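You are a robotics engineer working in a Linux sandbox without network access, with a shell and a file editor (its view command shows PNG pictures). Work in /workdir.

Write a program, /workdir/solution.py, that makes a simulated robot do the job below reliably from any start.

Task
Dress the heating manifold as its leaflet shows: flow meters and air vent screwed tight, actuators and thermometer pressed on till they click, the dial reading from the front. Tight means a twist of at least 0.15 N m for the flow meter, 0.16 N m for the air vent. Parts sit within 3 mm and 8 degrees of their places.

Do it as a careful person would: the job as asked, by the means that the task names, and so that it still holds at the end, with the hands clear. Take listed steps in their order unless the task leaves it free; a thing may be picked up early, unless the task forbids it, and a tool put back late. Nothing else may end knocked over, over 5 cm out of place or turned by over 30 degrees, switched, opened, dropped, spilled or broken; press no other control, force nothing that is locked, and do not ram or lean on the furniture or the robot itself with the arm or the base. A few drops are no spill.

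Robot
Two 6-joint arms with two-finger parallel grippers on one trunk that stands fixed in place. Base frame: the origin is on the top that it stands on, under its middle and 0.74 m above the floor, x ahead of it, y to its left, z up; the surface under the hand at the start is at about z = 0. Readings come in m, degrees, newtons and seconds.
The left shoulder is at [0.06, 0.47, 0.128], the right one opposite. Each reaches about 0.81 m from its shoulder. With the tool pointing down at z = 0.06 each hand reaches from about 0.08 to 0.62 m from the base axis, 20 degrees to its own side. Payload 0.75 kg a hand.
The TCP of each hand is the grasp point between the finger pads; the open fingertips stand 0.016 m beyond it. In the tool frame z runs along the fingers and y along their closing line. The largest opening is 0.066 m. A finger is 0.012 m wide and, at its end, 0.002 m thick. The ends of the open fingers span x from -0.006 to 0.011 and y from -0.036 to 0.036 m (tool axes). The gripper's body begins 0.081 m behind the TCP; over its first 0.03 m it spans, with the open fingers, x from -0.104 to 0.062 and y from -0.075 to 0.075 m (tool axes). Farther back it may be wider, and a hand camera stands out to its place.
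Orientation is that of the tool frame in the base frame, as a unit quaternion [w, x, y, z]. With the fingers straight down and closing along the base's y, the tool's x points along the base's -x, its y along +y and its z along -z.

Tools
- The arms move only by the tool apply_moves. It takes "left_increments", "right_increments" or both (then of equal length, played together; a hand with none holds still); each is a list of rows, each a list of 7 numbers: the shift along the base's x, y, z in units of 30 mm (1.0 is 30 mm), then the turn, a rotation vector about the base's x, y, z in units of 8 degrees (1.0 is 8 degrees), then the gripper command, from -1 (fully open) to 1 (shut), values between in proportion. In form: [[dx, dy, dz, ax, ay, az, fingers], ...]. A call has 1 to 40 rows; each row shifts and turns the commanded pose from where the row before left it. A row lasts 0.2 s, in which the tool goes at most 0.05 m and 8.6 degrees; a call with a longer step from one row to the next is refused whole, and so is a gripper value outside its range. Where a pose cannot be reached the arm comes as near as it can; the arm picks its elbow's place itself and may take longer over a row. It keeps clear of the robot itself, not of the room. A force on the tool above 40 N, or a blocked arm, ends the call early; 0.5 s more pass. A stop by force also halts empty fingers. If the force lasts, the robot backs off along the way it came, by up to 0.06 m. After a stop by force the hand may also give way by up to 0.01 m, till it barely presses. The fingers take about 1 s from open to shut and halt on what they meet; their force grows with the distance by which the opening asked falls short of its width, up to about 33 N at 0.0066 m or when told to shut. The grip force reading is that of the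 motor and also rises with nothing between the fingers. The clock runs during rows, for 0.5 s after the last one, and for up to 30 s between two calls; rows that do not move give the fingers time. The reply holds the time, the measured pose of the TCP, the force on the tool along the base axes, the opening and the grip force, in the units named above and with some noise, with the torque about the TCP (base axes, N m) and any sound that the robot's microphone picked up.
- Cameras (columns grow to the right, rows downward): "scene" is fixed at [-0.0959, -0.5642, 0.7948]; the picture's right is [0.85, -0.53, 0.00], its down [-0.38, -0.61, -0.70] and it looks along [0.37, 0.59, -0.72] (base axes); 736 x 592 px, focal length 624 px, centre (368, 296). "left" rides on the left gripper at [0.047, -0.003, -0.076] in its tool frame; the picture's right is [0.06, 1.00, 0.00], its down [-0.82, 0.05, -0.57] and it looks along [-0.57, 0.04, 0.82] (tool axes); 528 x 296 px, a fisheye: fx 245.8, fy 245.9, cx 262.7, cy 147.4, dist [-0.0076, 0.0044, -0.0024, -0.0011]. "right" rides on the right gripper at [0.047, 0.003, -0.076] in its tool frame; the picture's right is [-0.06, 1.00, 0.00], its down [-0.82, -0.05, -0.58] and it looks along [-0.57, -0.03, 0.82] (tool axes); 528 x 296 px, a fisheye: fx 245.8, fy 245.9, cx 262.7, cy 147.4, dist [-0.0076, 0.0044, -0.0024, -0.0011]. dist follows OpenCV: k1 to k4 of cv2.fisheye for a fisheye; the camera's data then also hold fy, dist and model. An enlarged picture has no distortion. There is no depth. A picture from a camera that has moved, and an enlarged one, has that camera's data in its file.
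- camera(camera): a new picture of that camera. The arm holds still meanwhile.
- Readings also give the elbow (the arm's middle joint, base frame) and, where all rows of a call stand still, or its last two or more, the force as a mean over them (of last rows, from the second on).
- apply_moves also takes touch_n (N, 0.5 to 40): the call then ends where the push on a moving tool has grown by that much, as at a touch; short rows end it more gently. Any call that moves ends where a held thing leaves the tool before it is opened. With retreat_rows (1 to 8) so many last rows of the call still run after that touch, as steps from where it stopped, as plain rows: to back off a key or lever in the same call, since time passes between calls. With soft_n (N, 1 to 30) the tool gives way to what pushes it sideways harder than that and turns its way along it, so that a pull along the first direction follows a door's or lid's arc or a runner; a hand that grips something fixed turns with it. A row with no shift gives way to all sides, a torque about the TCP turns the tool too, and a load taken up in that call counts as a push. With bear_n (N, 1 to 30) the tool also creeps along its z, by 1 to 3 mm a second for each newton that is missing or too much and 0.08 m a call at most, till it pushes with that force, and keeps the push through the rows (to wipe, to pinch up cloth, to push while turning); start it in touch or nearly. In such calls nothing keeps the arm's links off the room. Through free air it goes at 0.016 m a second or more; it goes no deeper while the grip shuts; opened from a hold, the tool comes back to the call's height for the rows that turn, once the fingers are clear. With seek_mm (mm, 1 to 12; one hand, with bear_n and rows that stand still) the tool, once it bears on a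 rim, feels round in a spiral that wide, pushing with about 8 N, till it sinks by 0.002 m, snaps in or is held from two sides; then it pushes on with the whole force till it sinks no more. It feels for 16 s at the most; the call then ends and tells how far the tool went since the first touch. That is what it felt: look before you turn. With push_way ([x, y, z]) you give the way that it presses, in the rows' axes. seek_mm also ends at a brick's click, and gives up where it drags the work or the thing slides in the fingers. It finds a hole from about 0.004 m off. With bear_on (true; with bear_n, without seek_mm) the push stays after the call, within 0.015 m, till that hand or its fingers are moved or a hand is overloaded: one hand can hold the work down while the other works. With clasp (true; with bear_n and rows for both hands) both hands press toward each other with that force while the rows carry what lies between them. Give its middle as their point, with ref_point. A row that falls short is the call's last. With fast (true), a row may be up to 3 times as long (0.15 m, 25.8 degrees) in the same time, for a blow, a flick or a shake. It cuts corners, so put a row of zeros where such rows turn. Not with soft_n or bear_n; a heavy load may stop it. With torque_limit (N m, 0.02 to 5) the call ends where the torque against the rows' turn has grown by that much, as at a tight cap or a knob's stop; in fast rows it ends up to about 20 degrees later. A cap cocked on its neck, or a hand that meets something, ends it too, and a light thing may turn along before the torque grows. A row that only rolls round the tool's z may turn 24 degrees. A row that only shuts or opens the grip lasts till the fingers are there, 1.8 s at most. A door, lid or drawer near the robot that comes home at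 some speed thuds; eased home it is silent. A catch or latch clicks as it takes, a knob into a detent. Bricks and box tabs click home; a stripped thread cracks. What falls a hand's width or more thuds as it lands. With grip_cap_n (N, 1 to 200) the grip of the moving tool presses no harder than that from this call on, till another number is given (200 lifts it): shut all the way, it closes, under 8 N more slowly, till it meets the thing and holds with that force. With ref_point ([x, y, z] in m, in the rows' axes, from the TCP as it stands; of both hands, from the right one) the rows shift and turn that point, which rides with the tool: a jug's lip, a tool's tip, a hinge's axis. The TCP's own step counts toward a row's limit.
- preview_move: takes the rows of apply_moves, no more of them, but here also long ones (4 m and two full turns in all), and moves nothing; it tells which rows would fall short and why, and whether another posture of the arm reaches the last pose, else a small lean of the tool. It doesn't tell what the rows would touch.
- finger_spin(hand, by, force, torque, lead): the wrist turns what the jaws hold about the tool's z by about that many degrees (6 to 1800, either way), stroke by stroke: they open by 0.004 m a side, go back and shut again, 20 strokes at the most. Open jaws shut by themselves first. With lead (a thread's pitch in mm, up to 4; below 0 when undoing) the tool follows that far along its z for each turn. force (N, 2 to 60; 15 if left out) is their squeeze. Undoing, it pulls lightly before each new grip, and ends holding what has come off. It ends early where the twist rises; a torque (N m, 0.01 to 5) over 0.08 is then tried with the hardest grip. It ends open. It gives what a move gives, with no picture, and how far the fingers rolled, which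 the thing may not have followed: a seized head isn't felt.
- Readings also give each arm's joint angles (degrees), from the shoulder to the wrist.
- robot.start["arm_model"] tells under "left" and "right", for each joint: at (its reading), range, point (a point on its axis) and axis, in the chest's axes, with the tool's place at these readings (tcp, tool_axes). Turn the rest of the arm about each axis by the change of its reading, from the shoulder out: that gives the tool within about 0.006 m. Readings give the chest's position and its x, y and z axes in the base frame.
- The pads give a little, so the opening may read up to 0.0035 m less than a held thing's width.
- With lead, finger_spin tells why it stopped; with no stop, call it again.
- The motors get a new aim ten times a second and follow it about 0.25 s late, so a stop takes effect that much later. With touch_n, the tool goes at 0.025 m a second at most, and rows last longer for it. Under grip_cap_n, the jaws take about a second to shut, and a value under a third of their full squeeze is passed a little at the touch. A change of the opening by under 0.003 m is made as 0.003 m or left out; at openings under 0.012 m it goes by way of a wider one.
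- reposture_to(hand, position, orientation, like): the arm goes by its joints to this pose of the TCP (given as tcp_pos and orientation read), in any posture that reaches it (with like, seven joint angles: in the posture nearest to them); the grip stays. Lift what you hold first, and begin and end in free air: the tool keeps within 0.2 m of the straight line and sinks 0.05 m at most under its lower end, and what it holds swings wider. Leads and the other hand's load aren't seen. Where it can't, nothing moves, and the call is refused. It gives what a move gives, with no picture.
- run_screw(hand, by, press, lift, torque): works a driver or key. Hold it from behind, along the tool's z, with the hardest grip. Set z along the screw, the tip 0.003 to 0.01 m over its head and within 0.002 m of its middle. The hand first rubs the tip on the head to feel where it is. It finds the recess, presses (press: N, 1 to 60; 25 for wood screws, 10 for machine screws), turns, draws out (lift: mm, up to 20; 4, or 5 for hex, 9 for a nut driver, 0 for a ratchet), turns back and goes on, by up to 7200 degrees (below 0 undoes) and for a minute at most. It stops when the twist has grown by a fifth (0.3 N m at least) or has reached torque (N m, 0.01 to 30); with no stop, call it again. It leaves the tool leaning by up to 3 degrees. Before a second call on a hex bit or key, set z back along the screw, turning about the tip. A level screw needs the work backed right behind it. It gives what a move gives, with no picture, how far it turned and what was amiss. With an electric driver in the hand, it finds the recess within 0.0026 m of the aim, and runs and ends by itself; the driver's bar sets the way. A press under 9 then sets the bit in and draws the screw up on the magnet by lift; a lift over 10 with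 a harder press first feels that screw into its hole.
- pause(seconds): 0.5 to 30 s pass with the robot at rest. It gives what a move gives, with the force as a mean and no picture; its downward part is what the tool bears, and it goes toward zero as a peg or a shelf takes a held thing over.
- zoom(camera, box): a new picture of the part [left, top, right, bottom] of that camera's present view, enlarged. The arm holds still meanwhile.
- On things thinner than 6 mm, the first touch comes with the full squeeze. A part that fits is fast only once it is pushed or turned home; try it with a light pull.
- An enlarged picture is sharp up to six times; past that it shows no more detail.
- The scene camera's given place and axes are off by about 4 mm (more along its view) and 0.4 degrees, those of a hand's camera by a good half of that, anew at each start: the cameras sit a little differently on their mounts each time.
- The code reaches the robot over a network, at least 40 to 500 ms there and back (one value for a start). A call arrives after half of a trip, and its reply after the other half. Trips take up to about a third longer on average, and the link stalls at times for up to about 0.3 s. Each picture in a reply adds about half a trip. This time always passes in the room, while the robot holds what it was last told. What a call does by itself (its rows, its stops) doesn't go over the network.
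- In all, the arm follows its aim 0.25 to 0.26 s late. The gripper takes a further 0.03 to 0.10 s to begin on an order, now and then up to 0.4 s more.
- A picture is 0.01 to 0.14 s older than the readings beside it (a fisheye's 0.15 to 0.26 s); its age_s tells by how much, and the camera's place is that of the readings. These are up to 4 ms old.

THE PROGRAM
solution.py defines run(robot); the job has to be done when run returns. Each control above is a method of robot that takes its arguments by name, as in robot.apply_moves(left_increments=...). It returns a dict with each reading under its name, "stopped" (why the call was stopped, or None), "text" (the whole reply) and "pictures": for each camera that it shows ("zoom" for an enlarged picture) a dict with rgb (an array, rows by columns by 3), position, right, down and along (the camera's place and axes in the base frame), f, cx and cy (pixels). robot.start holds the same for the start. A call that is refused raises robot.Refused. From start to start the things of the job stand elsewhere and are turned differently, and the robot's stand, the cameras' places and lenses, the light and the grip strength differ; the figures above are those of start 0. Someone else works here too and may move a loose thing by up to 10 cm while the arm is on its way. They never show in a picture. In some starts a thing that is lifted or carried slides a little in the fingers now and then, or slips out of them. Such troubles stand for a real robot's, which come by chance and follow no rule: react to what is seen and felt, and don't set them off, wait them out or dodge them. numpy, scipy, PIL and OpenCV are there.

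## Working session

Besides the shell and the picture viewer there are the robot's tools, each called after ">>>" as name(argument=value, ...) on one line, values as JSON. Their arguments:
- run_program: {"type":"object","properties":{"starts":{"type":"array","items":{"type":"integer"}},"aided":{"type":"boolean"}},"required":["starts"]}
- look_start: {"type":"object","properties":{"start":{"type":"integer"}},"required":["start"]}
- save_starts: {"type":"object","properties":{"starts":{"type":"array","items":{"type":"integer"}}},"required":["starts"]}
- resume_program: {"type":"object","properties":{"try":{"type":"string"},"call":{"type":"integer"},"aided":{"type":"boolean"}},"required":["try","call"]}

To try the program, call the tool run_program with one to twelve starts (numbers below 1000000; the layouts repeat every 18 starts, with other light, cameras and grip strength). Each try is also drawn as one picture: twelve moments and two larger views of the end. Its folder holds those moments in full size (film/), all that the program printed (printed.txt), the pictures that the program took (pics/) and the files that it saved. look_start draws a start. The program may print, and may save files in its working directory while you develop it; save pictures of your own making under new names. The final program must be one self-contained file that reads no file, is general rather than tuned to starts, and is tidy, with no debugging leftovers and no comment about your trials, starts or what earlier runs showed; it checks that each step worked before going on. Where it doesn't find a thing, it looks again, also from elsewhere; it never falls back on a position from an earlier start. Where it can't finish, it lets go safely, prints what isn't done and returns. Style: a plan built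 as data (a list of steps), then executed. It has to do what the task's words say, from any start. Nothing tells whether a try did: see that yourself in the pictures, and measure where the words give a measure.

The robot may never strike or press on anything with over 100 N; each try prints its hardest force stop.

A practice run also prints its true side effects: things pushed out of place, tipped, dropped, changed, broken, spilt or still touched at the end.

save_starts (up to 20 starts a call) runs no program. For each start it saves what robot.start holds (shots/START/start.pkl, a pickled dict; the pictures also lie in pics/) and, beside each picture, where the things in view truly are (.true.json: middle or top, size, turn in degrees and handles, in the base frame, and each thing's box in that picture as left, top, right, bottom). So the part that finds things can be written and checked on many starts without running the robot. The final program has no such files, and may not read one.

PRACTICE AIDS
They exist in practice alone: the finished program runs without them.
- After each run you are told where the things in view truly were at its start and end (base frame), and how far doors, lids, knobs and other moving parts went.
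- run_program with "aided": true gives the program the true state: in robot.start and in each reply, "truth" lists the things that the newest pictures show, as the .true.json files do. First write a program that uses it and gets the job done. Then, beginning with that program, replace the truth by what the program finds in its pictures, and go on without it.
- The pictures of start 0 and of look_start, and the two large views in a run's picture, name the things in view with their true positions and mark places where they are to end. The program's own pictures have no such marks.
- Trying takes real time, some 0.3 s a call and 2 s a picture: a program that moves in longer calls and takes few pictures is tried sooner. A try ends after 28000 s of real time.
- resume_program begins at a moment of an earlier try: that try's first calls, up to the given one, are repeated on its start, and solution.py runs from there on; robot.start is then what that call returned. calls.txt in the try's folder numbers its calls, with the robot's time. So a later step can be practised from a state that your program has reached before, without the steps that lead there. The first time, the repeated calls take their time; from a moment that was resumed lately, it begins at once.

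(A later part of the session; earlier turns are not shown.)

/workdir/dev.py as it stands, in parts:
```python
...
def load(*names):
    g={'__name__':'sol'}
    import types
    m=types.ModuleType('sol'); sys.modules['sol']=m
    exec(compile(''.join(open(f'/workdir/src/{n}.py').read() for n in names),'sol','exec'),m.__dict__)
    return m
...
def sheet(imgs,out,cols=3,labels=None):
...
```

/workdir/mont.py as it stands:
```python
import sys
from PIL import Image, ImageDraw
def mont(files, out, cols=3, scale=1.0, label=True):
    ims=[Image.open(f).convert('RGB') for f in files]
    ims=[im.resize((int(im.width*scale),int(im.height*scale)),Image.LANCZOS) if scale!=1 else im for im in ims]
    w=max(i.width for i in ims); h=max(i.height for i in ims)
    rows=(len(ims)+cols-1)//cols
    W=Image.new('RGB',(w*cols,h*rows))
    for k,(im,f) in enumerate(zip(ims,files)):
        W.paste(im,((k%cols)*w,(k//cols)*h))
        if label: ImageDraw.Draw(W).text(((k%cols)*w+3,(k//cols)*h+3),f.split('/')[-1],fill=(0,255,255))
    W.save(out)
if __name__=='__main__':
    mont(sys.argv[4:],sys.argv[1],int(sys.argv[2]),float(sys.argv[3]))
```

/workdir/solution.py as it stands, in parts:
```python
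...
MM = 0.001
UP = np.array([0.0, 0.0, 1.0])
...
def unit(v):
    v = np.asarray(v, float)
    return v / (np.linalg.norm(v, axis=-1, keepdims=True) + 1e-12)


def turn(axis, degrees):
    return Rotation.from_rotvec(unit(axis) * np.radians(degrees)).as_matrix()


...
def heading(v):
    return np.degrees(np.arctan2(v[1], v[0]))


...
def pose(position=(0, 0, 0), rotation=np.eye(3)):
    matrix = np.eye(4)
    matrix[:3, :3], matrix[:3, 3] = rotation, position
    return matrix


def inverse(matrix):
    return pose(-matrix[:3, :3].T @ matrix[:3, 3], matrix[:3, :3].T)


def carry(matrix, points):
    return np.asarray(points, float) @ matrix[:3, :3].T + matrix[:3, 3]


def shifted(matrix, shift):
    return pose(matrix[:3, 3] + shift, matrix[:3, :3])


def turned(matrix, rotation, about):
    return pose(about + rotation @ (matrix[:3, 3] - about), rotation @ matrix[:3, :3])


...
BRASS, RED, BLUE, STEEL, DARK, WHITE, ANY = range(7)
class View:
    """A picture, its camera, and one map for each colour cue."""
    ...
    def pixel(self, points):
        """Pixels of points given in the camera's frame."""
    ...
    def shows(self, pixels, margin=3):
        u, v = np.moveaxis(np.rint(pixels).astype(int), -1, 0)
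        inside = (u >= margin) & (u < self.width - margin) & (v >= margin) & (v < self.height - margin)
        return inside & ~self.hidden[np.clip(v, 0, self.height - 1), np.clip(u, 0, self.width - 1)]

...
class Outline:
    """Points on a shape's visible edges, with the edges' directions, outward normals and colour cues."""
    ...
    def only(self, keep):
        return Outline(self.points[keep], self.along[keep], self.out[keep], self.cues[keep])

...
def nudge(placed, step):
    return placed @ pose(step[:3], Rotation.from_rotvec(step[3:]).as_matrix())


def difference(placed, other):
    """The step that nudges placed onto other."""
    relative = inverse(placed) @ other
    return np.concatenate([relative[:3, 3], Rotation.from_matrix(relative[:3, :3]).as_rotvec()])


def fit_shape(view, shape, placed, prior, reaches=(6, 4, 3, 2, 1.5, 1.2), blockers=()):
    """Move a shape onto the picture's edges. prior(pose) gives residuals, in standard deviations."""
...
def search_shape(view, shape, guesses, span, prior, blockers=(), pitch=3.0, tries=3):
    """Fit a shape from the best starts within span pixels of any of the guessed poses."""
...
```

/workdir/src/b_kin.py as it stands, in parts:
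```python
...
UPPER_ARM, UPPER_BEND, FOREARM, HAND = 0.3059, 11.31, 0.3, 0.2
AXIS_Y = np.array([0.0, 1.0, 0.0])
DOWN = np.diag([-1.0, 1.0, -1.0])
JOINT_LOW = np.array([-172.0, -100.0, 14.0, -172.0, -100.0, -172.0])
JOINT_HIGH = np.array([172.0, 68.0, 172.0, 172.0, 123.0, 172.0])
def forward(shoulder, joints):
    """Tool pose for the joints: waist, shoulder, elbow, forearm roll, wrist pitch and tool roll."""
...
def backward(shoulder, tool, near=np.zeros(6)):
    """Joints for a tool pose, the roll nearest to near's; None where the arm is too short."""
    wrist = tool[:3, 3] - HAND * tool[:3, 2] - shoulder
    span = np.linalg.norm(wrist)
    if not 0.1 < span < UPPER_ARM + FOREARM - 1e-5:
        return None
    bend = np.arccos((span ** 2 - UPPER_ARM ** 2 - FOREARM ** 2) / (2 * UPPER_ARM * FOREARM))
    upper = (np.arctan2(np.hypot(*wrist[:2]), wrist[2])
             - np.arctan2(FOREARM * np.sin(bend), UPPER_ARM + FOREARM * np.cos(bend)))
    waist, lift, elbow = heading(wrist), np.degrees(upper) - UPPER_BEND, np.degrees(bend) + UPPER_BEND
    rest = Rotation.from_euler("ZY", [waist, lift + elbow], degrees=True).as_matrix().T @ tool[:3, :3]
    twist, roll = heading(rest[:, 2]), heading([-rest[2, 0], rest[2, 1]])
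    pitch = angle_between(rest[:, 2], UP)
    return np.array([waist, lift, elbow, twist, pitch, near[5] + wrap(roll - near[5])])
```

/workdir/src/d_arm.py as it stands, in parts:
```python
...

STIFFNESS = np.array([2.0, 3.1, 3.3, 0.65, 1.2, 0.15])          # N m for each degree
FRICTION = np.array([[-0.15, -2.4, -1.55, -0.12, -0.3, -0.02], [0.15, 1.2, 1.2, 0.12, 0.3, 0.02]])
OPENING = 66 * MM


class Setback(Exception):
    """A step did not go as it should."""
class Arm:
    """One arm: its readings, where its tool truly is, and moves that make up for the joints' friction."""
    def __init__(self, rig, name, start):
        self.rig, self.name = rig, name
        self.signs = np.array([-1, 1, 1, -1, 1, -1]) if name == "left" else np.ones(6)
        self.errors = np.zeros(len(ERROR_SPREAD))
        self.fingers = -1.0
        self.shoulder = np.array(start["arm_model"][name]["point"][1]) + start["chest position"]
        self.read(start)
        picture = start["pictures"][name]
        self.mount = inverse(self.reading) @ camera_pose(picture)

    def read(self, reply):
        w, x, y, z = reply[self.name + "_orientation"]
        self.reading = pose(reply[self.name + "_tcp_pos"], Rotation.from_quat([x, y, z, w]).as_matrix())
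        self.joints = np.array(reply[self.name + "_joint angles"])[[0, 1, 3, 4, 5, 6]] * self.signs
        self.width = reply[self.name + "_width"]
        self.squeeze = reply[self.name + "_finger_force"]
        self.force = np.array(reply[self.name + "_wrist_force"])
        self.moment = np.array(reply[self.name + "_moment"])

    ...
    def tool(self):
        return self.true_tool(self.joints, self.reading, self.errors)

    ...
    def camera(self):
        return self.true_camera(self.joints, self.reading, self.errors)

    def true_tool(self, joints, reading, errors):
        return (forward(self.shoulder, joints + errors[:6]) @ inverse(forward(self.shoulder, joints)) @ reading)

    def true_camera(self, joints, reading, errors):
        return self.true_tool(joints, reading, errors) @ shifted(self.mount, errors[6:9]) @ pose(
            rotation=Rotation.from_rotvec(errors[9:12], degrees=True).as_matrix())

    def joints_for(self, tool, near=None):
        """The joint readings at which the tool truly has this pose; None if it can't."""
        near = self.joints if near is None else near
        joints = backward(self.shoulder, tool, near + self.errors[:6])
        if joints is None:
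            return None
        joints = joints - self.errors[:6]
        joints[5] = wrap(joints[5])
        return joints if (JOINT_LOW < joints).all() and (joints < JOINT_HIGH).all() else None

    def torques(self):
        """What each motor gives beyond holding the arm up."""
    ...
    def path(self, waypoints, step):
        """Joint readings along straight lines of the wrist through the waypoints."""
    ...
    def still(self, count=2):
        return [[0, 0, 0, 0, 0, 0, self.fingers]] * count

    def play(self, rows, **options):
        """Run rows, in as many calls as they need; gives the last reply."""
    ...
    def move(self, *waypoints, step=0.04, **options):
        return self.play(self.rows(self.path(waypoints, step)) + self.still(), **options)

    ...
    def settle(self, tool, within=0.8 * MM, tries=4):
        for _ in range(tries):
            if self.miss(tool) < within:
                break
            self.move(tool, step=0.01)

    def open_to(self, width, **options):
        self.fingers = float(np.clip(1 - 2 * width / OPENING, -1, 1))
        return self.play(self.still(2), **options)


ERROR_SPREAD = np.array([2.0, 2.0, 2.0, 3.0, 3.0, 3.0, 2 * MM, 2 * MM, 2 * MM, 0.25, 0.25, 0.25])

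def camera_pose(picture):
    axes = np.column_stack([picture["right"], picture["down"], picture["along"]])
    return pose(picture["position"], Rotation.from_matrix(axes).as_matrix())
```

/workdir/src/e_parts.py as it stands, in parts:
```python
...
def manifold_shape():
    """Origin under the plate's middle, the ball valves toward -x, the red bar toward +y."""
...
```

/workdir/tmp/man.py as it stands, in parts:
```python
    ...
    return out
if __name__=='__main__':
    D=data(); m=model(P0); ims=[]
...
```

View /workdir/tmp/a.png

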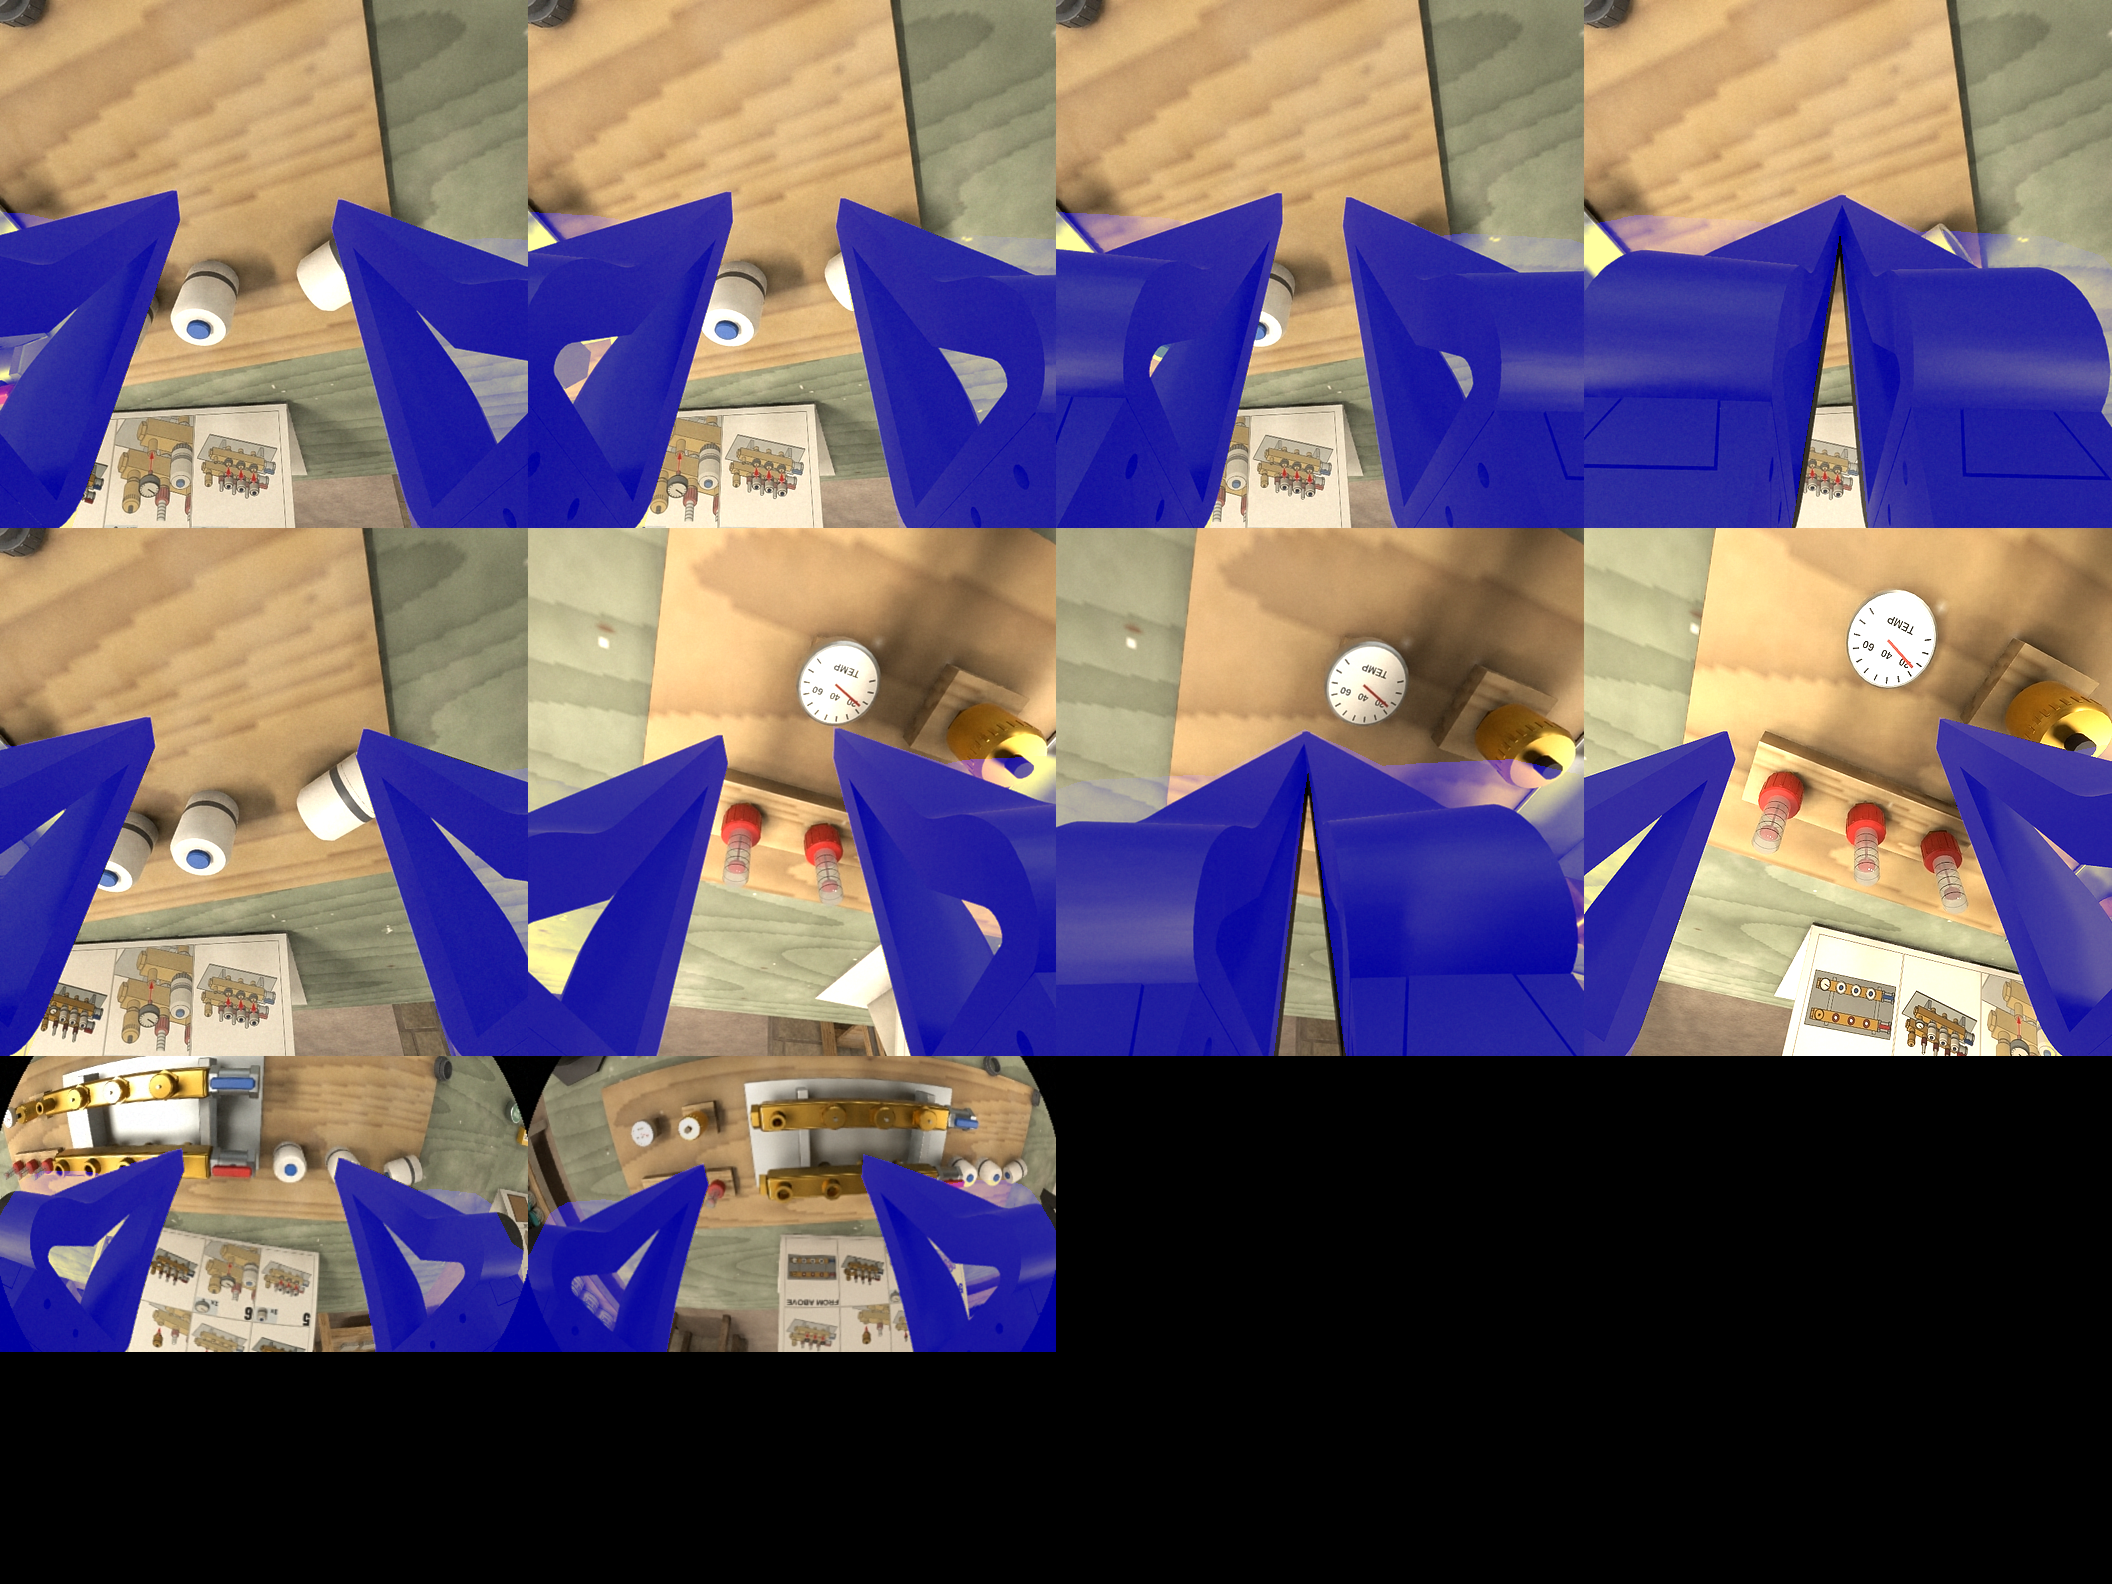

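```bash
cd /workdir && python3 - <<'E'
s=open('src/d_arm.py').read()
s=s.replace("STIFFNESS = np.array([2.0, 3.1, 3.3, 0.65, 1.2, 0.15])          # N m for each degree","STIFFNESS = np.array([3.3, 3.3, 3.4, 0.88, 1.9, 0.4])          # N m for each degree")
s=s[:s.index("ERROR_SPREAD = np.array")]
a=s.index("    def true_tool"); b=s.index("    def joints_for")
s=s[:a]+'''    def true_tool(self, errors):
        nominal = forward(self.shoulder, self.joints)
        return shifted(forward(self.shoulder, self.joints + errors[:6]) @ inverse(nominal) @ self.reading, errors[6:9])

    def true_mount(self, errors):
        return nudge(self.mount, errors[9:])

'''+s[b:]
s=s.replace("self.true_tool(self.joints, self.reading, self.errors)","self.true_tool(self.errors)").replace("self.true_camera(self.joints, self.reading, self.errors)","self.tool @ self.true_mount(self.errors)")
s=s.replace("joints = backward(self.shoulder, tool, near + self.errors[:6])","joints = backward(self.shoulder + self.errors[6:9], tool, near + self.errors[:6])")
s=s.replace("        self.errors = np.zeros(len(ERROR_SPREAD))\n","        self.errors = np.zeros(len(ARM_DOUBT))\n")
s=s.replace("""        picture = start["pictures"][name]
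        self.mount = inverse(self.reading) @ camera_pose(picture)
""","""        self.mount = inverse(self.reading) @ View(start["pictures"][name]).pose
""")
s=s.replace("""        self.joints = np.array(reply[self.name + "_joint angles"])[[0, 1, 3, 4, 5, 6]] * self.signs
""","""        self.joints = np.array(reply[self.name + "_joint angles"])[[0, 1, 3, 4, 5, 6]] * self.signs
        self.joints = backward(self.shoulder, self.reading, self.joints)
""")
s=s.replace('''    def true_tool(self, errors):
        nominal = forward(self.shoulder, self.joints)
        return shifted(forward(self.shoulder, self.joints + errors[:6]) @ inverse(nominal) @ self.reading, errors[6:9])
''','''    def true_tool(self, errors):
        return forward(self.shoulder + errors[6:9], self.joints + errors[:6])
''')
s=s.replace("OPENING = 66 * MM\n","""OPENING = 66 * MM
# How far off an arm may be: joint zeros (degrees), its foot (m), its camera's place (m) and axes (rad).
ARM_DOUBT = np.array([1.5, 1.0, 1.0, 3.0, 2.0, 2.0, *[2.5 * MM] * 6, *[0.005] * 3])
""")
open('src/d_arm.py','w').write(s)
s=open('src/b_kin.py').read()
s=s.replace('''    if not 0.1 < span < UPPER_ARM + FOREARM - 1e-5:
        return None
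    bend = np.arccos((span ** 2 - UPPER_ARM ** 2 - FOREARM ** 2) / (2 * UPPER_ARM * FOREARM))
''','''    bend = np.arccos(np.clip((span ** 2 - UPPER_ARM ** 2 - FOREARM ** 2) / (2 * UPPER_ARM * FOREARM), -1, 1))
''').replace('the roll nearest to near\'s; None where the arm is too short.','the roll nearest to near\'s; the elbow is straight where the arm is too short.').replace("[-172.0, -100.0, 14.0,","[-172.0, -100.0, 24.0,")
open('src/b_kin.py','w').write(s)
s=open('src/d_arm.py').read()
s=s.replace("""        if joints is None:
            return None
        joints = joints - self.errors[:6]
""","""        joints = joints - self.errors[:6]
""")
open('src/d_arm.py','w').write(s)
E
cat > src/f_rig.py <<'E'
# ---------------------------------------------------------------- the hand as its own camera sees it (mm)

FINGER_EDGE = np.array([(11.88, 11.3, -4), (8.72, 0.13, 15.9), (-1.37, -0.15, 14.96), (-17.86, 4.51, -30)])
FINGER_PATCHES = (
    np.array([(8.7, 0.1, 15.9), (-1.4, -0.15, 15), (-28, 7.3, -57), (-10, 10, -85), (20, 65, -80), (19.5, 38, -52)]),
    np.array([(20, 10, -38), (21.5, 19, -37), (21.5, 35, -37), (19, 45, -39), (5, 62, -55), (-5, 12, -60)]))
WIDE_BOX = (114, 0, 414, 200)


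class Fingers:
    """The edges of both fingers near their tips, in the tool's frame."""

    def __init__(self, width):
        self.width = width

    def corners(self, points):
        return [(points * MM + [0, self.width / 2, 0]) * [1, side, 1] for side in (1, -1)]

    def outline(self, view, placed, blockers=()):
        points, along, out = [], [], []
        for corners in self.corners(FINGER_EDGE):
            for start, end, count in zip(corners, corners[1:], (14, 5, 24)):
                line = np.linspace(start, end, count + 2)[1:-1]
                points += list(line)
                along += [unit(end - start)] * count
                out += list(unit(line - corners.mean(0)))
        outline = Outline(np.array(points), np.array(along), np.array(out), np.full(len(points), DARK))
        return outline.only(view.shows(view.pixel(carry(placed, outline.points))))

    def hide(self, view, placed):
        mask = np.zeros(view.hidden.shape, np.uint8)
        for corners in (corners for patch in FINGER_PATCHES for corners in self.corners(patch)):
            border = np.concatenate([np.linspace(a, b, 12) for a, b in zip(corners, np.roll(corners, -1, 0))])
            cv2.fillPoly(mask, [np.clip(view.pixel(carry(placed, border)), -3000, 3000).astype(np.int32)], 1)
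        view.hidden |= cv2.dilate(mask, np.ones((7, 7), np.uint8)) > 0


# ---------------------------------------------------------------- the robot and what it believes

def gaussian_prior(placed, covariance):
    whiten = np.linalg.inv(np.linalg.cholesky(covariance))
    return lambda at: whiten @ difference(placed, at)


class Rig:
    """Both arms, and a Kalman filter over their errors and the manifold's place (x, y, heading)."""

    def __init__(self, robot):
        self.robot = robot
        self.arms = self.left, self.right = [Arm(self, name, robot.start) for name in ("left", "right")]
        count = len(ARM_DOUBT)
        self.slots = {self.left: slice(0, count), self.right: slice(count, 2 * count)}
        self.doubt = np.concatenate([ARM_DOUBT, ARM_DOUBT, [10 * MM, 10 * MM, 2.0]])
        self.state, self.covariance = np.zeros(len(self.doubt)), np.diag(self.doubt ** 2)
        for arm in self.arms:
            arm.errors = self.state[self.slots[arm]]

    def call(self, control, **arguments):
        reply = getattr(self.robot, control)(**arguments)
        for arm in self.arms if "left_tcp_pos" in reply else ():
            arm.read(reply)
        return reply

    def picture(self, camera, box=None):
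        reply = self.call("camera", camera=camera) if box is None else self.call(
            "zoom", camera=camera, box=[int(edge) for edge in box])
        return View(reply["pictures"][camera if box is None else "zoom"])

    def look(self, arm, box=WIDE_BOX):
        """A picture from a hand, with the fingers masked."""
        view = self.picture(arm.name, box)
        view.pose = arm.camera
        Fingers(arm.width).hide(view, inverse(arm.true_mount(arm.errors)))
        return view

    def manifold(self, state=None):
        x, y, degrees = (self.state if state is None else state)[-3:]
        return pose((x, y, BOARD_TOP), turn(UP, degrees))

    def loosen_manifold(self, shift, degrees):
        self.covariance[-3:, -3:] += np.diag([shift, shift, degrees]) ** 2

    def learn(self, view, shape, predict, jitter, enough, blockers=()):
        """Fit a shape whose pose in the view predict(state) gives, and update the filter if it is seen."""
        expected = predict(self.state)
        slopes = np.column_stack([difference(expected, predict(self.state + 0.01 * step)) / (0.01 * size)
                                  for step, size in zip(np.diag(self.doubt), self.doubt)])
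        spread = (slopes @ (self.covariance + np.diag(jitter * self.doubt) ** 2) @ slopes.T
                  + np.diag([0.3 * MM] * 3 + [0.001] * 3) ** 2)
        prior = gaussian_prior(expected, spread)
        fit = fit_shape(view, shape, expected, prior, blockers=blockers)
        if fit.support < 0.8:
            guesses = [turned(expected, turn(UP, degrees), np.zeros(3)) for degrees in (-3, 0, 3)]
            found = search_shape(view, shape, guesses, 0.13 * view.f, prior, blockers)
            fit = max(fit, found, key=lambda each: each.support * each.count ** 0.25)
        if fit.support > enough:
            gain = self.covariance @ slopes.T @ np.linalg.inv(spread)
            self.state += gain @ difference(expected, fit.placed)
            self.covariance -= gain @ (spread - np.linalg.inv(fit.information)) @ gain.T
        return fit

    def learn_mount(self, arm):
        slot = self.slots[arm]
        return self.learn(self.picture(arm.name, WIDE_BOX), Fingers(arm.width),
                          lambda state: inverse(arm.true_mount(state[slot])), 0.05, 0.6)

    def learn_manifold(self, arm, view, shape, blockers=()):
        slot = self.slots[arm]

        def predict(state):
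            return inverse(arm.true_tool(state[slot]) @ arm.true_mount(state[slot])) @ self.manifold(state)

        fit = self.learn(view, shape, predict, 0.1, 0.6, blockers)
        view.pose = arm.camera
        return fit


E
cat > src/t_rig.py <<'E'
import pickle
np.set_printoptions(suppress=True, precision=1, linewidth=200)
class TRig(Rig):
    def __init__(self, robot):
        self.log=[]; self.tag=None; self.last=robot.start; super().__init__(robot)
    def call(self,name,**kw):
        r=super().call(name,**kw); self.last=r
        self.log.append(dict(call=name,kw=kw,r=r,state={a.name:dict(joints=a.joints,tool=a.tool,camera=a.camera,width=a.width,tau=a.torques()) for a in self.arms},manifold=self.manifold(),tag=self.tag))
        return r
    def save(self): pickle.dump(dict(log=self.log,start=self.robot.start,state=self.state,cov=self.covariance,mounts=[a.mount for a in self.arms]),open('log.pkl','wb'))
    def restore(self,d):
        L=pickle.load(open('/workdir/runs/'+d+'/log.pkl','rb')); self.state[:]=L['state']; self.covariance=L['cov']
        for a,m in zip(self.arms,L['mounts']): a.mount=m
def tilted(arm,point,tilt=0,roll=0):
    h=heading(np.asarray(point)-arm.shoulder)
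    return pose(point,turn(UP,h+roll)@turn(AXIS_Y,-tilt)@DOWN)
def truth(r,name): return [t for t in r['truth'] if t['name']==name]
def extra(r): return ' | '.join(l for l in r['text'].split('\n') if not l.startswith(('left_','right_','time_s','chest','left joints','right joints')))[:600]
def home(a): a.move(tilted(a,a.shoulder*[1,1,0]+[0.26,0,0.25]))
MAN=manifold_shape()
def calibrate(rig,arms):
    M=truth(rig.robot.start,'heating manifold')[0]; C=np.array([*M['centre'][:2],0.09])
    rig.state[-3:]=[*M['centre'][:2],M['yaw']]; rig.covariance[-3:,-3:]=np.diag([.0004,.0004,.3])**2
    for a in rig.arms: home(a)
    for a in arms:
        d=unit((C-a.shoulder)*[1,1,0]); f=rig.learn_mount(a); s=[f.support]
        for back,z,tilt,roll,side in [(0.25,0.25,25,0,0),(0.08,0.19,0,50,-0.07),(0.03,0.2,15,0,0)]:
            p=C-back*d+side*np.cross(UP,d); p[2]=z
            a.move(tilted(a,p,tilt,roll)); s.append(rig.learn_manifold(a,rig.look(a),MAN).support)
        print(a.name,np.array(s)*100,a.errors[:6],a.errors[6:12]*1000); home(a)
E
cat > src/t4.py <<'E'
def run(robot):
    rig=TRig(robot); a=rig.right
    try:
        calibrate(rig,rig.arms)
        T=tilted(a,[0.36,-0.08,0.2]); a.move(T); t=T[:3,1]; r=-T[:3,0]
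        for name,d in (('tang',t*0.5*MM),('down',-UP*MM),('rad',-r*MM)):
            P=[a.tool]
            for k in range(14):
                a.play([[*d/0.03,0,0,0,-1]]+a.still()); P.append(a.tool)
            E=np.array([difference(P[0],p) for p in P[1:]]); print(name); print((E[:,:3]*1000).T); print(np.degrees(E[:,3:5]).T*10)
        f=truth(robot.start,'flow meter')[0]; p=np.array([*f['centre'][:2],0.014])
        G=tilted(a,p+[0,0,0.045],0,-heading(p-a.shoulder)+90)
        a.move(shifted(G,[0,0,0.07])); a.open_to(0.045); a.settle(shifted(G,[0,0,0.07])); rig.look(a)
        a.move(shifted(G,[0,0,0.02])); a.settle(shifted(G,[0,0,0.02])); rig.look(a)
        a.move(G,step=0.01); print('miss',difference(G,a.tool)*1000); rig.look(a)
        r=a.open_to(0); print(a.width,a.squeeze,a.force,extra(r)); rig.look(a); print(truth(rig.last,'flow meter'))
        a.move(shifted(G,[0,0,0.04]),step=0.01); print(a.width,a.force); rig.look(a); print(truth(rig.last,'flow meter'),a.tool[:3,3]*1000)
        a.move(shifted(G,[0,0,0.12])); 
        H=tilted(a,[0.3,-0.15,0.22]); a.move(H); v=rig.picture('scene'); c=v.pixel(carry(inverse(v.pose),a.tool[:3,3])); rig.picture('scene',[c[0]-61,c[1]-49,c[0]+61,c[1]+49])
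        b=rig.left; b.move(pose([0.3,-0.0,0.17],turn(UP,-90)@turn(AXIS_Y,-70)@DOWN)); rig.look(b,[200,0,330,130]); rig.look(b); home(b)
    finally: rig.save()
E
cat > build.sh <<'E'
#!/bin/bash
cd /workdir; cat src/[a-s]_*.py $(for t in "$@"; do echo src/$t.py; done) > solution.py; python3 -m py_compile solution.py
E
chmod +x build.sh; ./build.sh t_rig t4
```

```text
(no output)
```

>>> run_program(starts=[12], aided=true)

```text
start 12: the program ran to its end; ended at 134 s after 86 calls; force stops 0; side effects: heat meter0 is still touched; picture: runs/010_start12/film.png
truly, at the start (base frame, m): heating manifold middle [0.325, -0.005, 0.061], turned -90.0 degrees; adapter ring middle [0.146, 0.065, 0.008], turned 144.0 degrees; adapter ring middle [0.216, 0.421, 0.015], turned 7.0 degrees; adapter ring middle [0.182, 0.256, 0.013], turned 152.0 degrees; actuator middle [0.386, 0.374, 0.03], turned -134.0 degrees; actuator middle [0.385, 0.275, 0.036], turned -90.0 degrees; actuator middle [0.385, 0.2, 0.036], turned -90.0 degrees; flow meter middle [0.395, -0.23, 0.049], turned -90.0 degrees; flow meter middle [0.395, -0.29, 0.049], turned -90.0 degrees; flow meter middle [0.395, -0.35, 0.049], turned -90.0 degrees; air vent middle [0.285, -0.24, 0.046], turned -90.0 degrees; dial thermometer middle [0.285, -0.33, 0.03], turned -90.0 degrees; manifold kit board middle [0.345, -0.005, 0.017], turned -90.0 degrees; manifold leaflet middle [0.642, 0.059, 0.133], turned -97.0 degrees
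truly, at the end (base frame, m): heating manifold middle [0.325, -0.005, 0.061], turned -90.0 degrees; adapter ring middle [0.146, 0.065, 0.008], turned 144.0 degrees; adapter ring middle [0.216, 0.421, 0.015], turned 7.0 degrees; adapter ring middle [0.182, 0.256, 0.013], turned 152.0 degrees; actuator middle [0.383, 0.372, 0.03], turned -156.0 degrees; actuator middle [0.385, 0.275, 0.036], turned -90.0 degrees; actuator middle [0.385, 0.2, 0.036], turned -90.0 degrees; flow meter middle [0.302, -0.15, 0.209], turned -128.0 degrees; flow meter middle [0.395, -0.29, 0.049], turned -90.0 degrees; flow meter middle [0.395, -0.35, 0.049], turned -90.0 degrees; air vent middle [0.285, -0.24, 0.046], turned -90.0 degrees; dial thermometer middle [0.285, -0.33, 0.03], turned -90.0 degrees; manifold kit board middle [0.345, -0.005, 0.017], turned -90.0 degrees; wax tin middle [0.23, 0.635, 0.01], turned -90.0 degrees; yellow carton middle [0.265, 0.715, 0.009], turned -84.0 degrees; brown mailer right inner wall middle [0.103, 0.709, 0.002], turned to 0.0 degrees (shut 90.0, open 0.0)
truly, parts that move: brown mailer right inner wall turns from 90 (shut) to 0 (open) degrees: 0 at the start, 0 to 0 on the way, 0 at the end; brown mailer right lid wing turns from 90 (shut) to 0 (open) degrees: 0 at the start, 0 to 0 on the way, 0 at the end
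left [100.   87.9  92.9  86.3] [ 1.1  0.3 -0.  -3.4 -0.4  1. ] [-1.5  2.8 -0.2  2.3  0.1 -1.4]
right [100.   84.4  78.6  88.1] [-0.9 -0.2 -0.2  2.8 -0.6 -0.2] [-1.2 -2.6  0.   3.  -4.2  0.4]
tang
[[-0.7 -0.8 -1.8 -1.9 -2.  -1.5 -1.6 -1.8 -2.2 -2.3 -2.4 -2.4 -2.4 -2.5]
 [ 0.3  0.2  0.1  0.1  0.1  1.1  1.1  1.1  2.2  2.9  3.3  3.9  4.5  4.6]
 [-0.7 -0.7 -0.7 -0.8 -0.8 -0.7 -0.7 -0.8 -1.9 -1.9 -1.7 -1.6 -1.6 -1.6]]
[[ 0.   0.   0.   0.   0.   0.5  0.5  0.5  0.   0.   0.   0.  -0.  -0. ]
 [ 0.   0.  -0.  -0.   0.   1.6  1.6  1.6  0.1  0.1  0.1  0.2  0.2  0.2]]
down
[[-0.1 -0.1 -0.8 -0.8 -0.  -0.1 -0.4 -0.4 -0.1  0.1  0.2 -0.3 -0.6 -0.3]
 [ 0.4  0.4  0.5  0.5  0.5  0.6  0.6  0.5  0.7  0.7  0.6  0.7  0.8  1. ]
 [ 0.2  1.9  2.6  2.9  6.3  6.5  7.5 10.  11.7 14.1 14.1 14.3 14.5 17.1]]
[[-0.  -0.  -0.  -0.   0.4  0.4  0.4 -0.1  0.4 -0.2 -0.2  0.3 -0.2 -0.2]
 [ 0.   0.   0.   0.   1.6  1.6  1.6  2.6  4.1  5.2  5.2  4.1  2.6  5.2]]
rad
[[ 0.4  0.9  2.1  3.2  3.2  4.7  5.5  6.4  7.2  9.1  9.8 11.  12.1 13.1]
 [ 0.1 -0.3  0.  -0.1 -0.   0.1 -0.2 -0.1  0.1 -0.1  0.1 -0.1  0.1  0.2]
 [ 0.5  2.   4.7  7.6  7.4  7.8  7.3  7.9  8.1  8.6  8.7  9.   8.3  8.1]]
[[1.  1.5 1.  1.  1.  0.9 0.9 0.9 0.9 0.9 0.9 0.9 0.9 0.9]
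 [0.5 2.1 5.7 8.2 8.2 8.2 8.2 8.2 8.3 8.2 8.3 8.3 8.3 8.3]]
miss [-0.   0.3 -1.1 -2.6 -0.6  5. ]
0.0243 32.8 [-1.7 -0.9  5.4] 
[{'name': 'flow meter', 'centre': [0.393, -0.23, 0.049], 'size': [0.026, 0.026, 0.069], 'yaw': -91.0, 'tilt': 2, 'foot_top_z': [0.014, 0.084]}, {'name': 'flow meter', 'centre': [0.395, -0.29, 0.049], 'size': [0.026, 0.026, 0.069], 'yaw': -90.0, 'tilt': 0, 'foot_top_z': [0.014, 0.083]}, {'name': 'flow meter', 'centre': [0.395, -0.35, 0.049], 'size': [0.026, 0.026, 0.069], 'yaw': -90.0, 'tilt': 0, 'foot_top_z': [0.014, 0.083]}]
0.0243 [ 3.1  1.4 -7.6]
[{'name': 'flow meter', 'centre': [0.395, -0.228, 0.089], 'size': [0.026, 0.026, 0.069], 'yaw': -90.0, 'tilt': 2, 'foot_top_z': [0.054, 0.124]}, {'name': 'flow meter', 'centre': [0.395, -0.29, 0.049], 'size': [0.026, 0.026, 0.069], 'yaw': -90.0, 'tilt': 0, 'foot_top_z': [0.014, 0.083]}, {'name': 'flow meter', 'centre': [0.395, -0.35, 0.049], 'size': [0.026, 0.026, 0.069], 'yaw': -90.0, 'tilt': 0, 'foot_top_z': [0.014, 0.083]}] [ 396.1 -228.6   99.9]
```

```bash
cd /workdir && ls runs/010_start12/pics/*zoom.png | tail -9 && python3 mont.py tmp/a.png 4 0.9 $(ls runs/010_start12/pics/*zoom.png | tail -8) && tail -5 runs/010_start12/calls.txt | cut -c1-200
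```

```text
runs/010_start12/pics/021_zoom.png
runs/010_start12/pics/081_zoom.png
runs/010_start12/pics/088_zoom.png
runs/010_start12/pics/090_zoom.png
runs/010_start12/pics/093_zoom.png
runs/010_start12/pics/095_zoom.png
runs/010_start12/pics/100_zoom.png
runs/010_start12/pics/103_zoom.png
runs/010_start12/pics/104_zoom.png
82 119.3 s zoom
83 126.3 s apply_moves
84 126.4 s zoom
85 126.6 s zoom
86 133.5 s apply_moves
```

View /workdir/tmp/a.png

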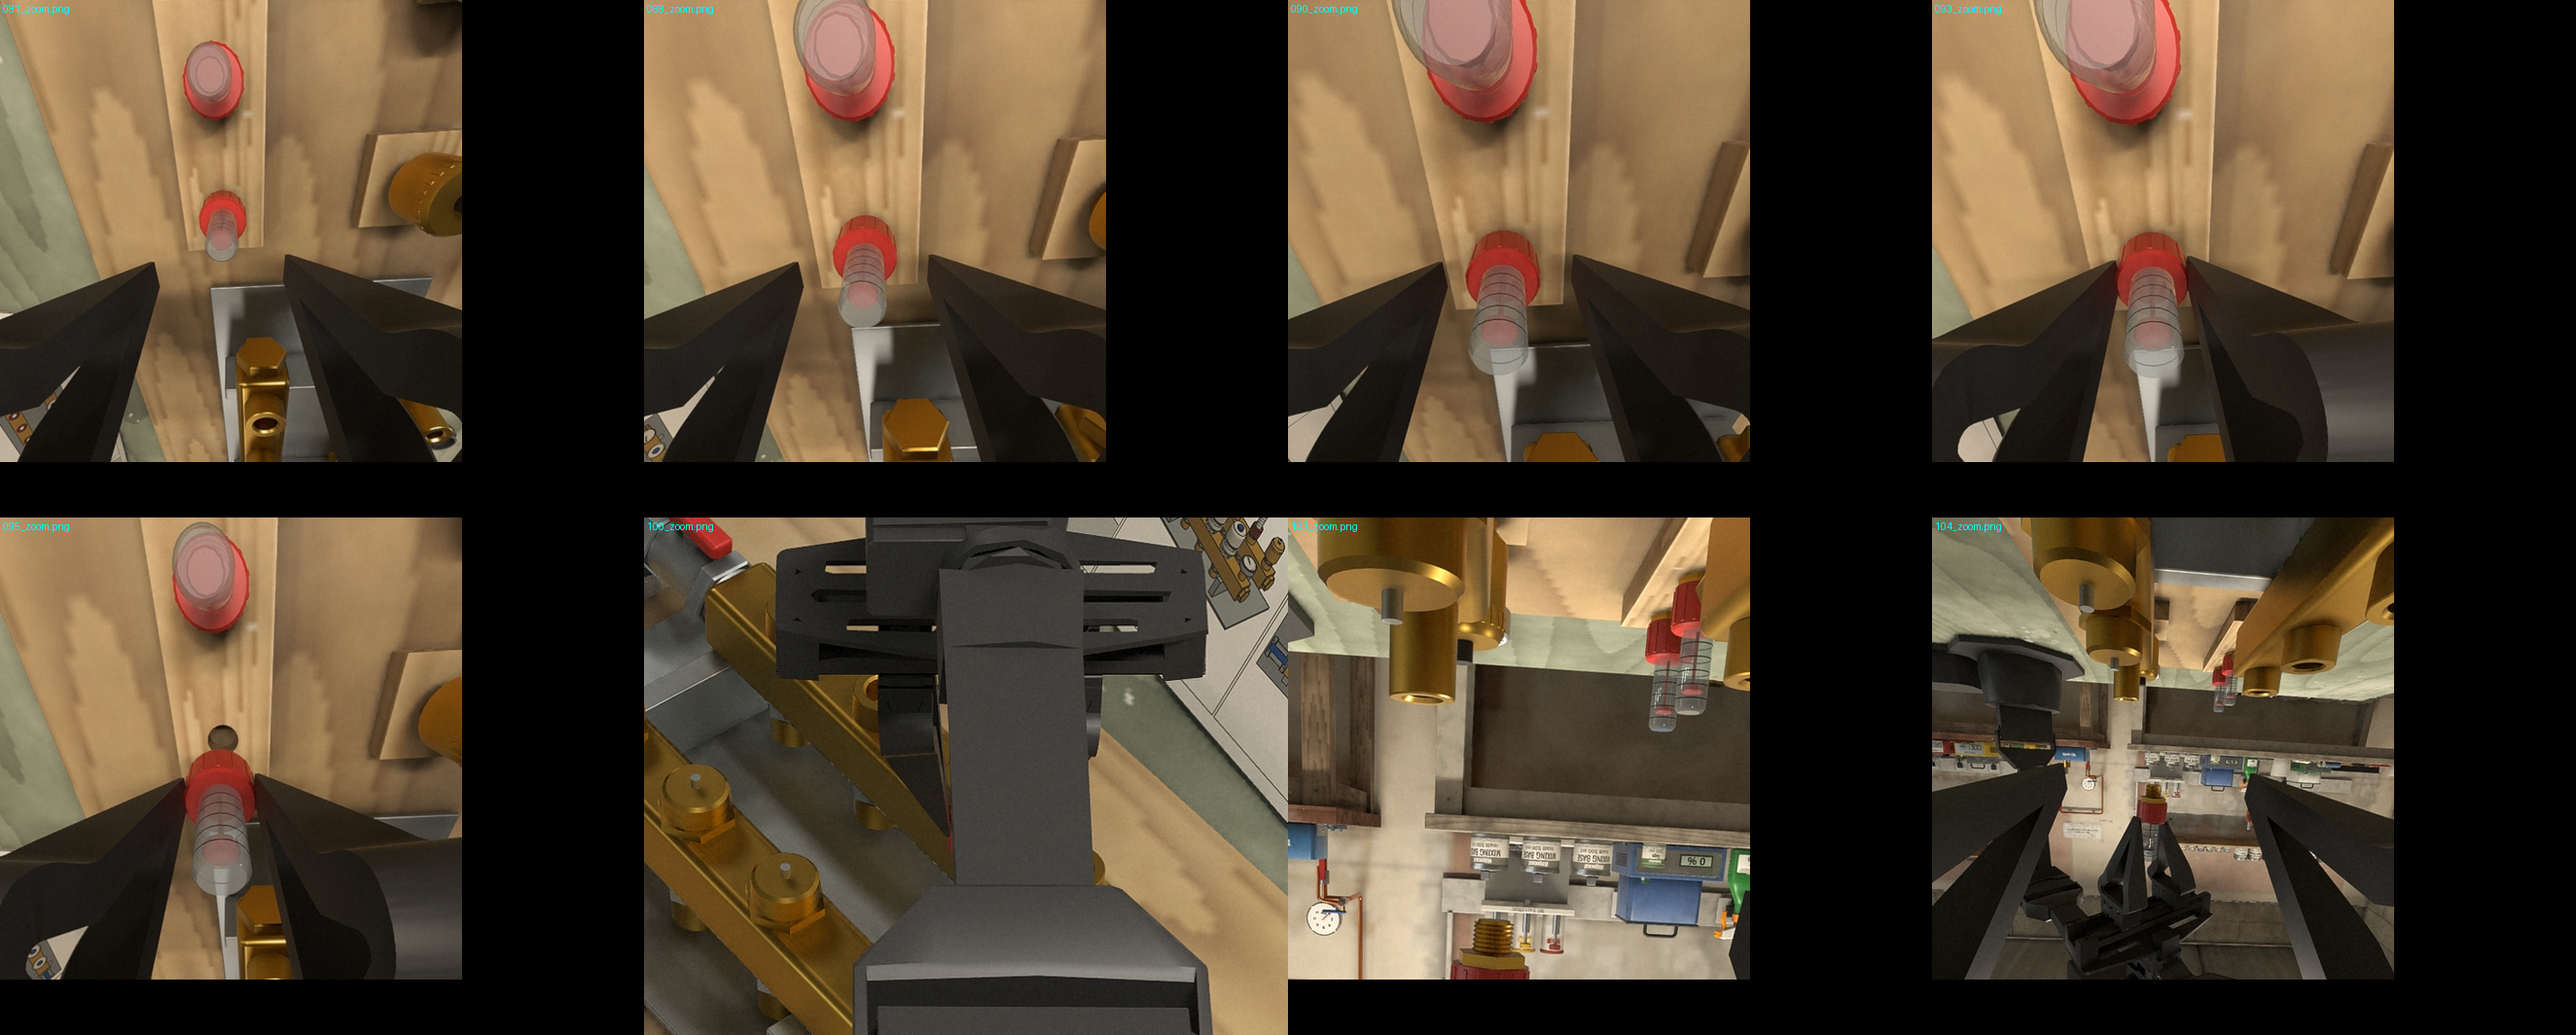

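```bash
cd /workdir && python3 - <<'E'
import pickle,numpy as np
L=pickle.load(open('runs/010_start12/log.pkl','rb')); last=None
for i,e in enumerate(L['log']):
    t=[ (x['centre'],x['yaw']) for x in e['r'].get('truth',[]) if x['name']=='actuator' and x['tilt']>10]
    if t and t!=last: print(i+1,e['r'].get('time_s'),e['call'],t,e['state']['left']['tool'][:3,3].round(3),e['state']['right']['tool'][:3,3].round(3)); last=t
E
cat > tmp/ruler.py <<'E'
# render a picture rectified onto the vertical plane through a part's axis, with a mm grid
import sys; sys.path.insert(0,'/workdir')
from dev import *
S=load('a_head','b_kin','c_fit','d_arm','e_parts','f_rig'); globals().update({k:v for k,v in S.__dict__.items() if not k.startswith('__')})
def ruler(v,foot,axis=UP,z=(-10,80),w=28,s=8):
    side=unit(np.cross(axis,v.pose[:3,3]-foot)); X,Z=np.meshgrid(np.arange(-w,w,1/s),np.arange(z[1],z[0],-1/s))
    P=foot+(X[...,None]*side+Z[...,None]*axis)*MM
    im=cv2.remap(v.rgb,v.pixel(carry(inverse(v.pose),P)).astype(np.float32),None,cv2.INTER_CUBIC)
    for k in range(z[0],z[1],5):
        y=int((z[1]-k)*s); cv2.line(im,(0,y),(25 if k%10 else 45,y),(0,255,255)); 
        if k%10==0: cv2.putText(im,str(k),(0,y-2),0,.45,(0,255,0)); im[y%len(im),::6]=(0,255,255)
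    for k in range(-25,26,5): im[::6 if k%10==0 else 16,int((w+k)*s)]=(0,255,255)
    return im
if __name__=='__main__':
    L=pickle.load(open('runs/010_start12/log.pkl','rb')); ims=[]
    for e in L['log'][-3:-1]:
        v=View(e['r']['pictures']['zoom']); v.pose=e['state']['left']['camera']; T=e['state']['right']['tool']
        ims.append(ruler(v,np.array([0.302,-0.150,0.209-0.0345])))
    ims.append(ruler(View(L['log'][-3]['r']['pictures']['zoom']).__class__(L['log'][-3]['r']['pictures']['zoom']),np.array([0.395,-0.35,0.014])))
    v=View(L['log'][-3]['r']['pictures']['zoom']); v.pose=L['log'][-3]['state']['left']['camera']; ims[-1]=ruler(v,np.array([0.395,-0.29,0.014]))
    sheet(ims,'tmp/a.png',3)
E
python3 tmp/ruler.py
```

```text
1 4.0 apply_moves [([0.386, 0.374, 0.03], -134.0)] [0.32  0.471 0.253] [ 0.265 -0.115  0.29 ]
75 111.4 apply_moves [([0.383, 0.372, 0.03], -156.0)] [0.319 0.469 0.26 ] [ 0.395 -0.231  0.06 ]
```

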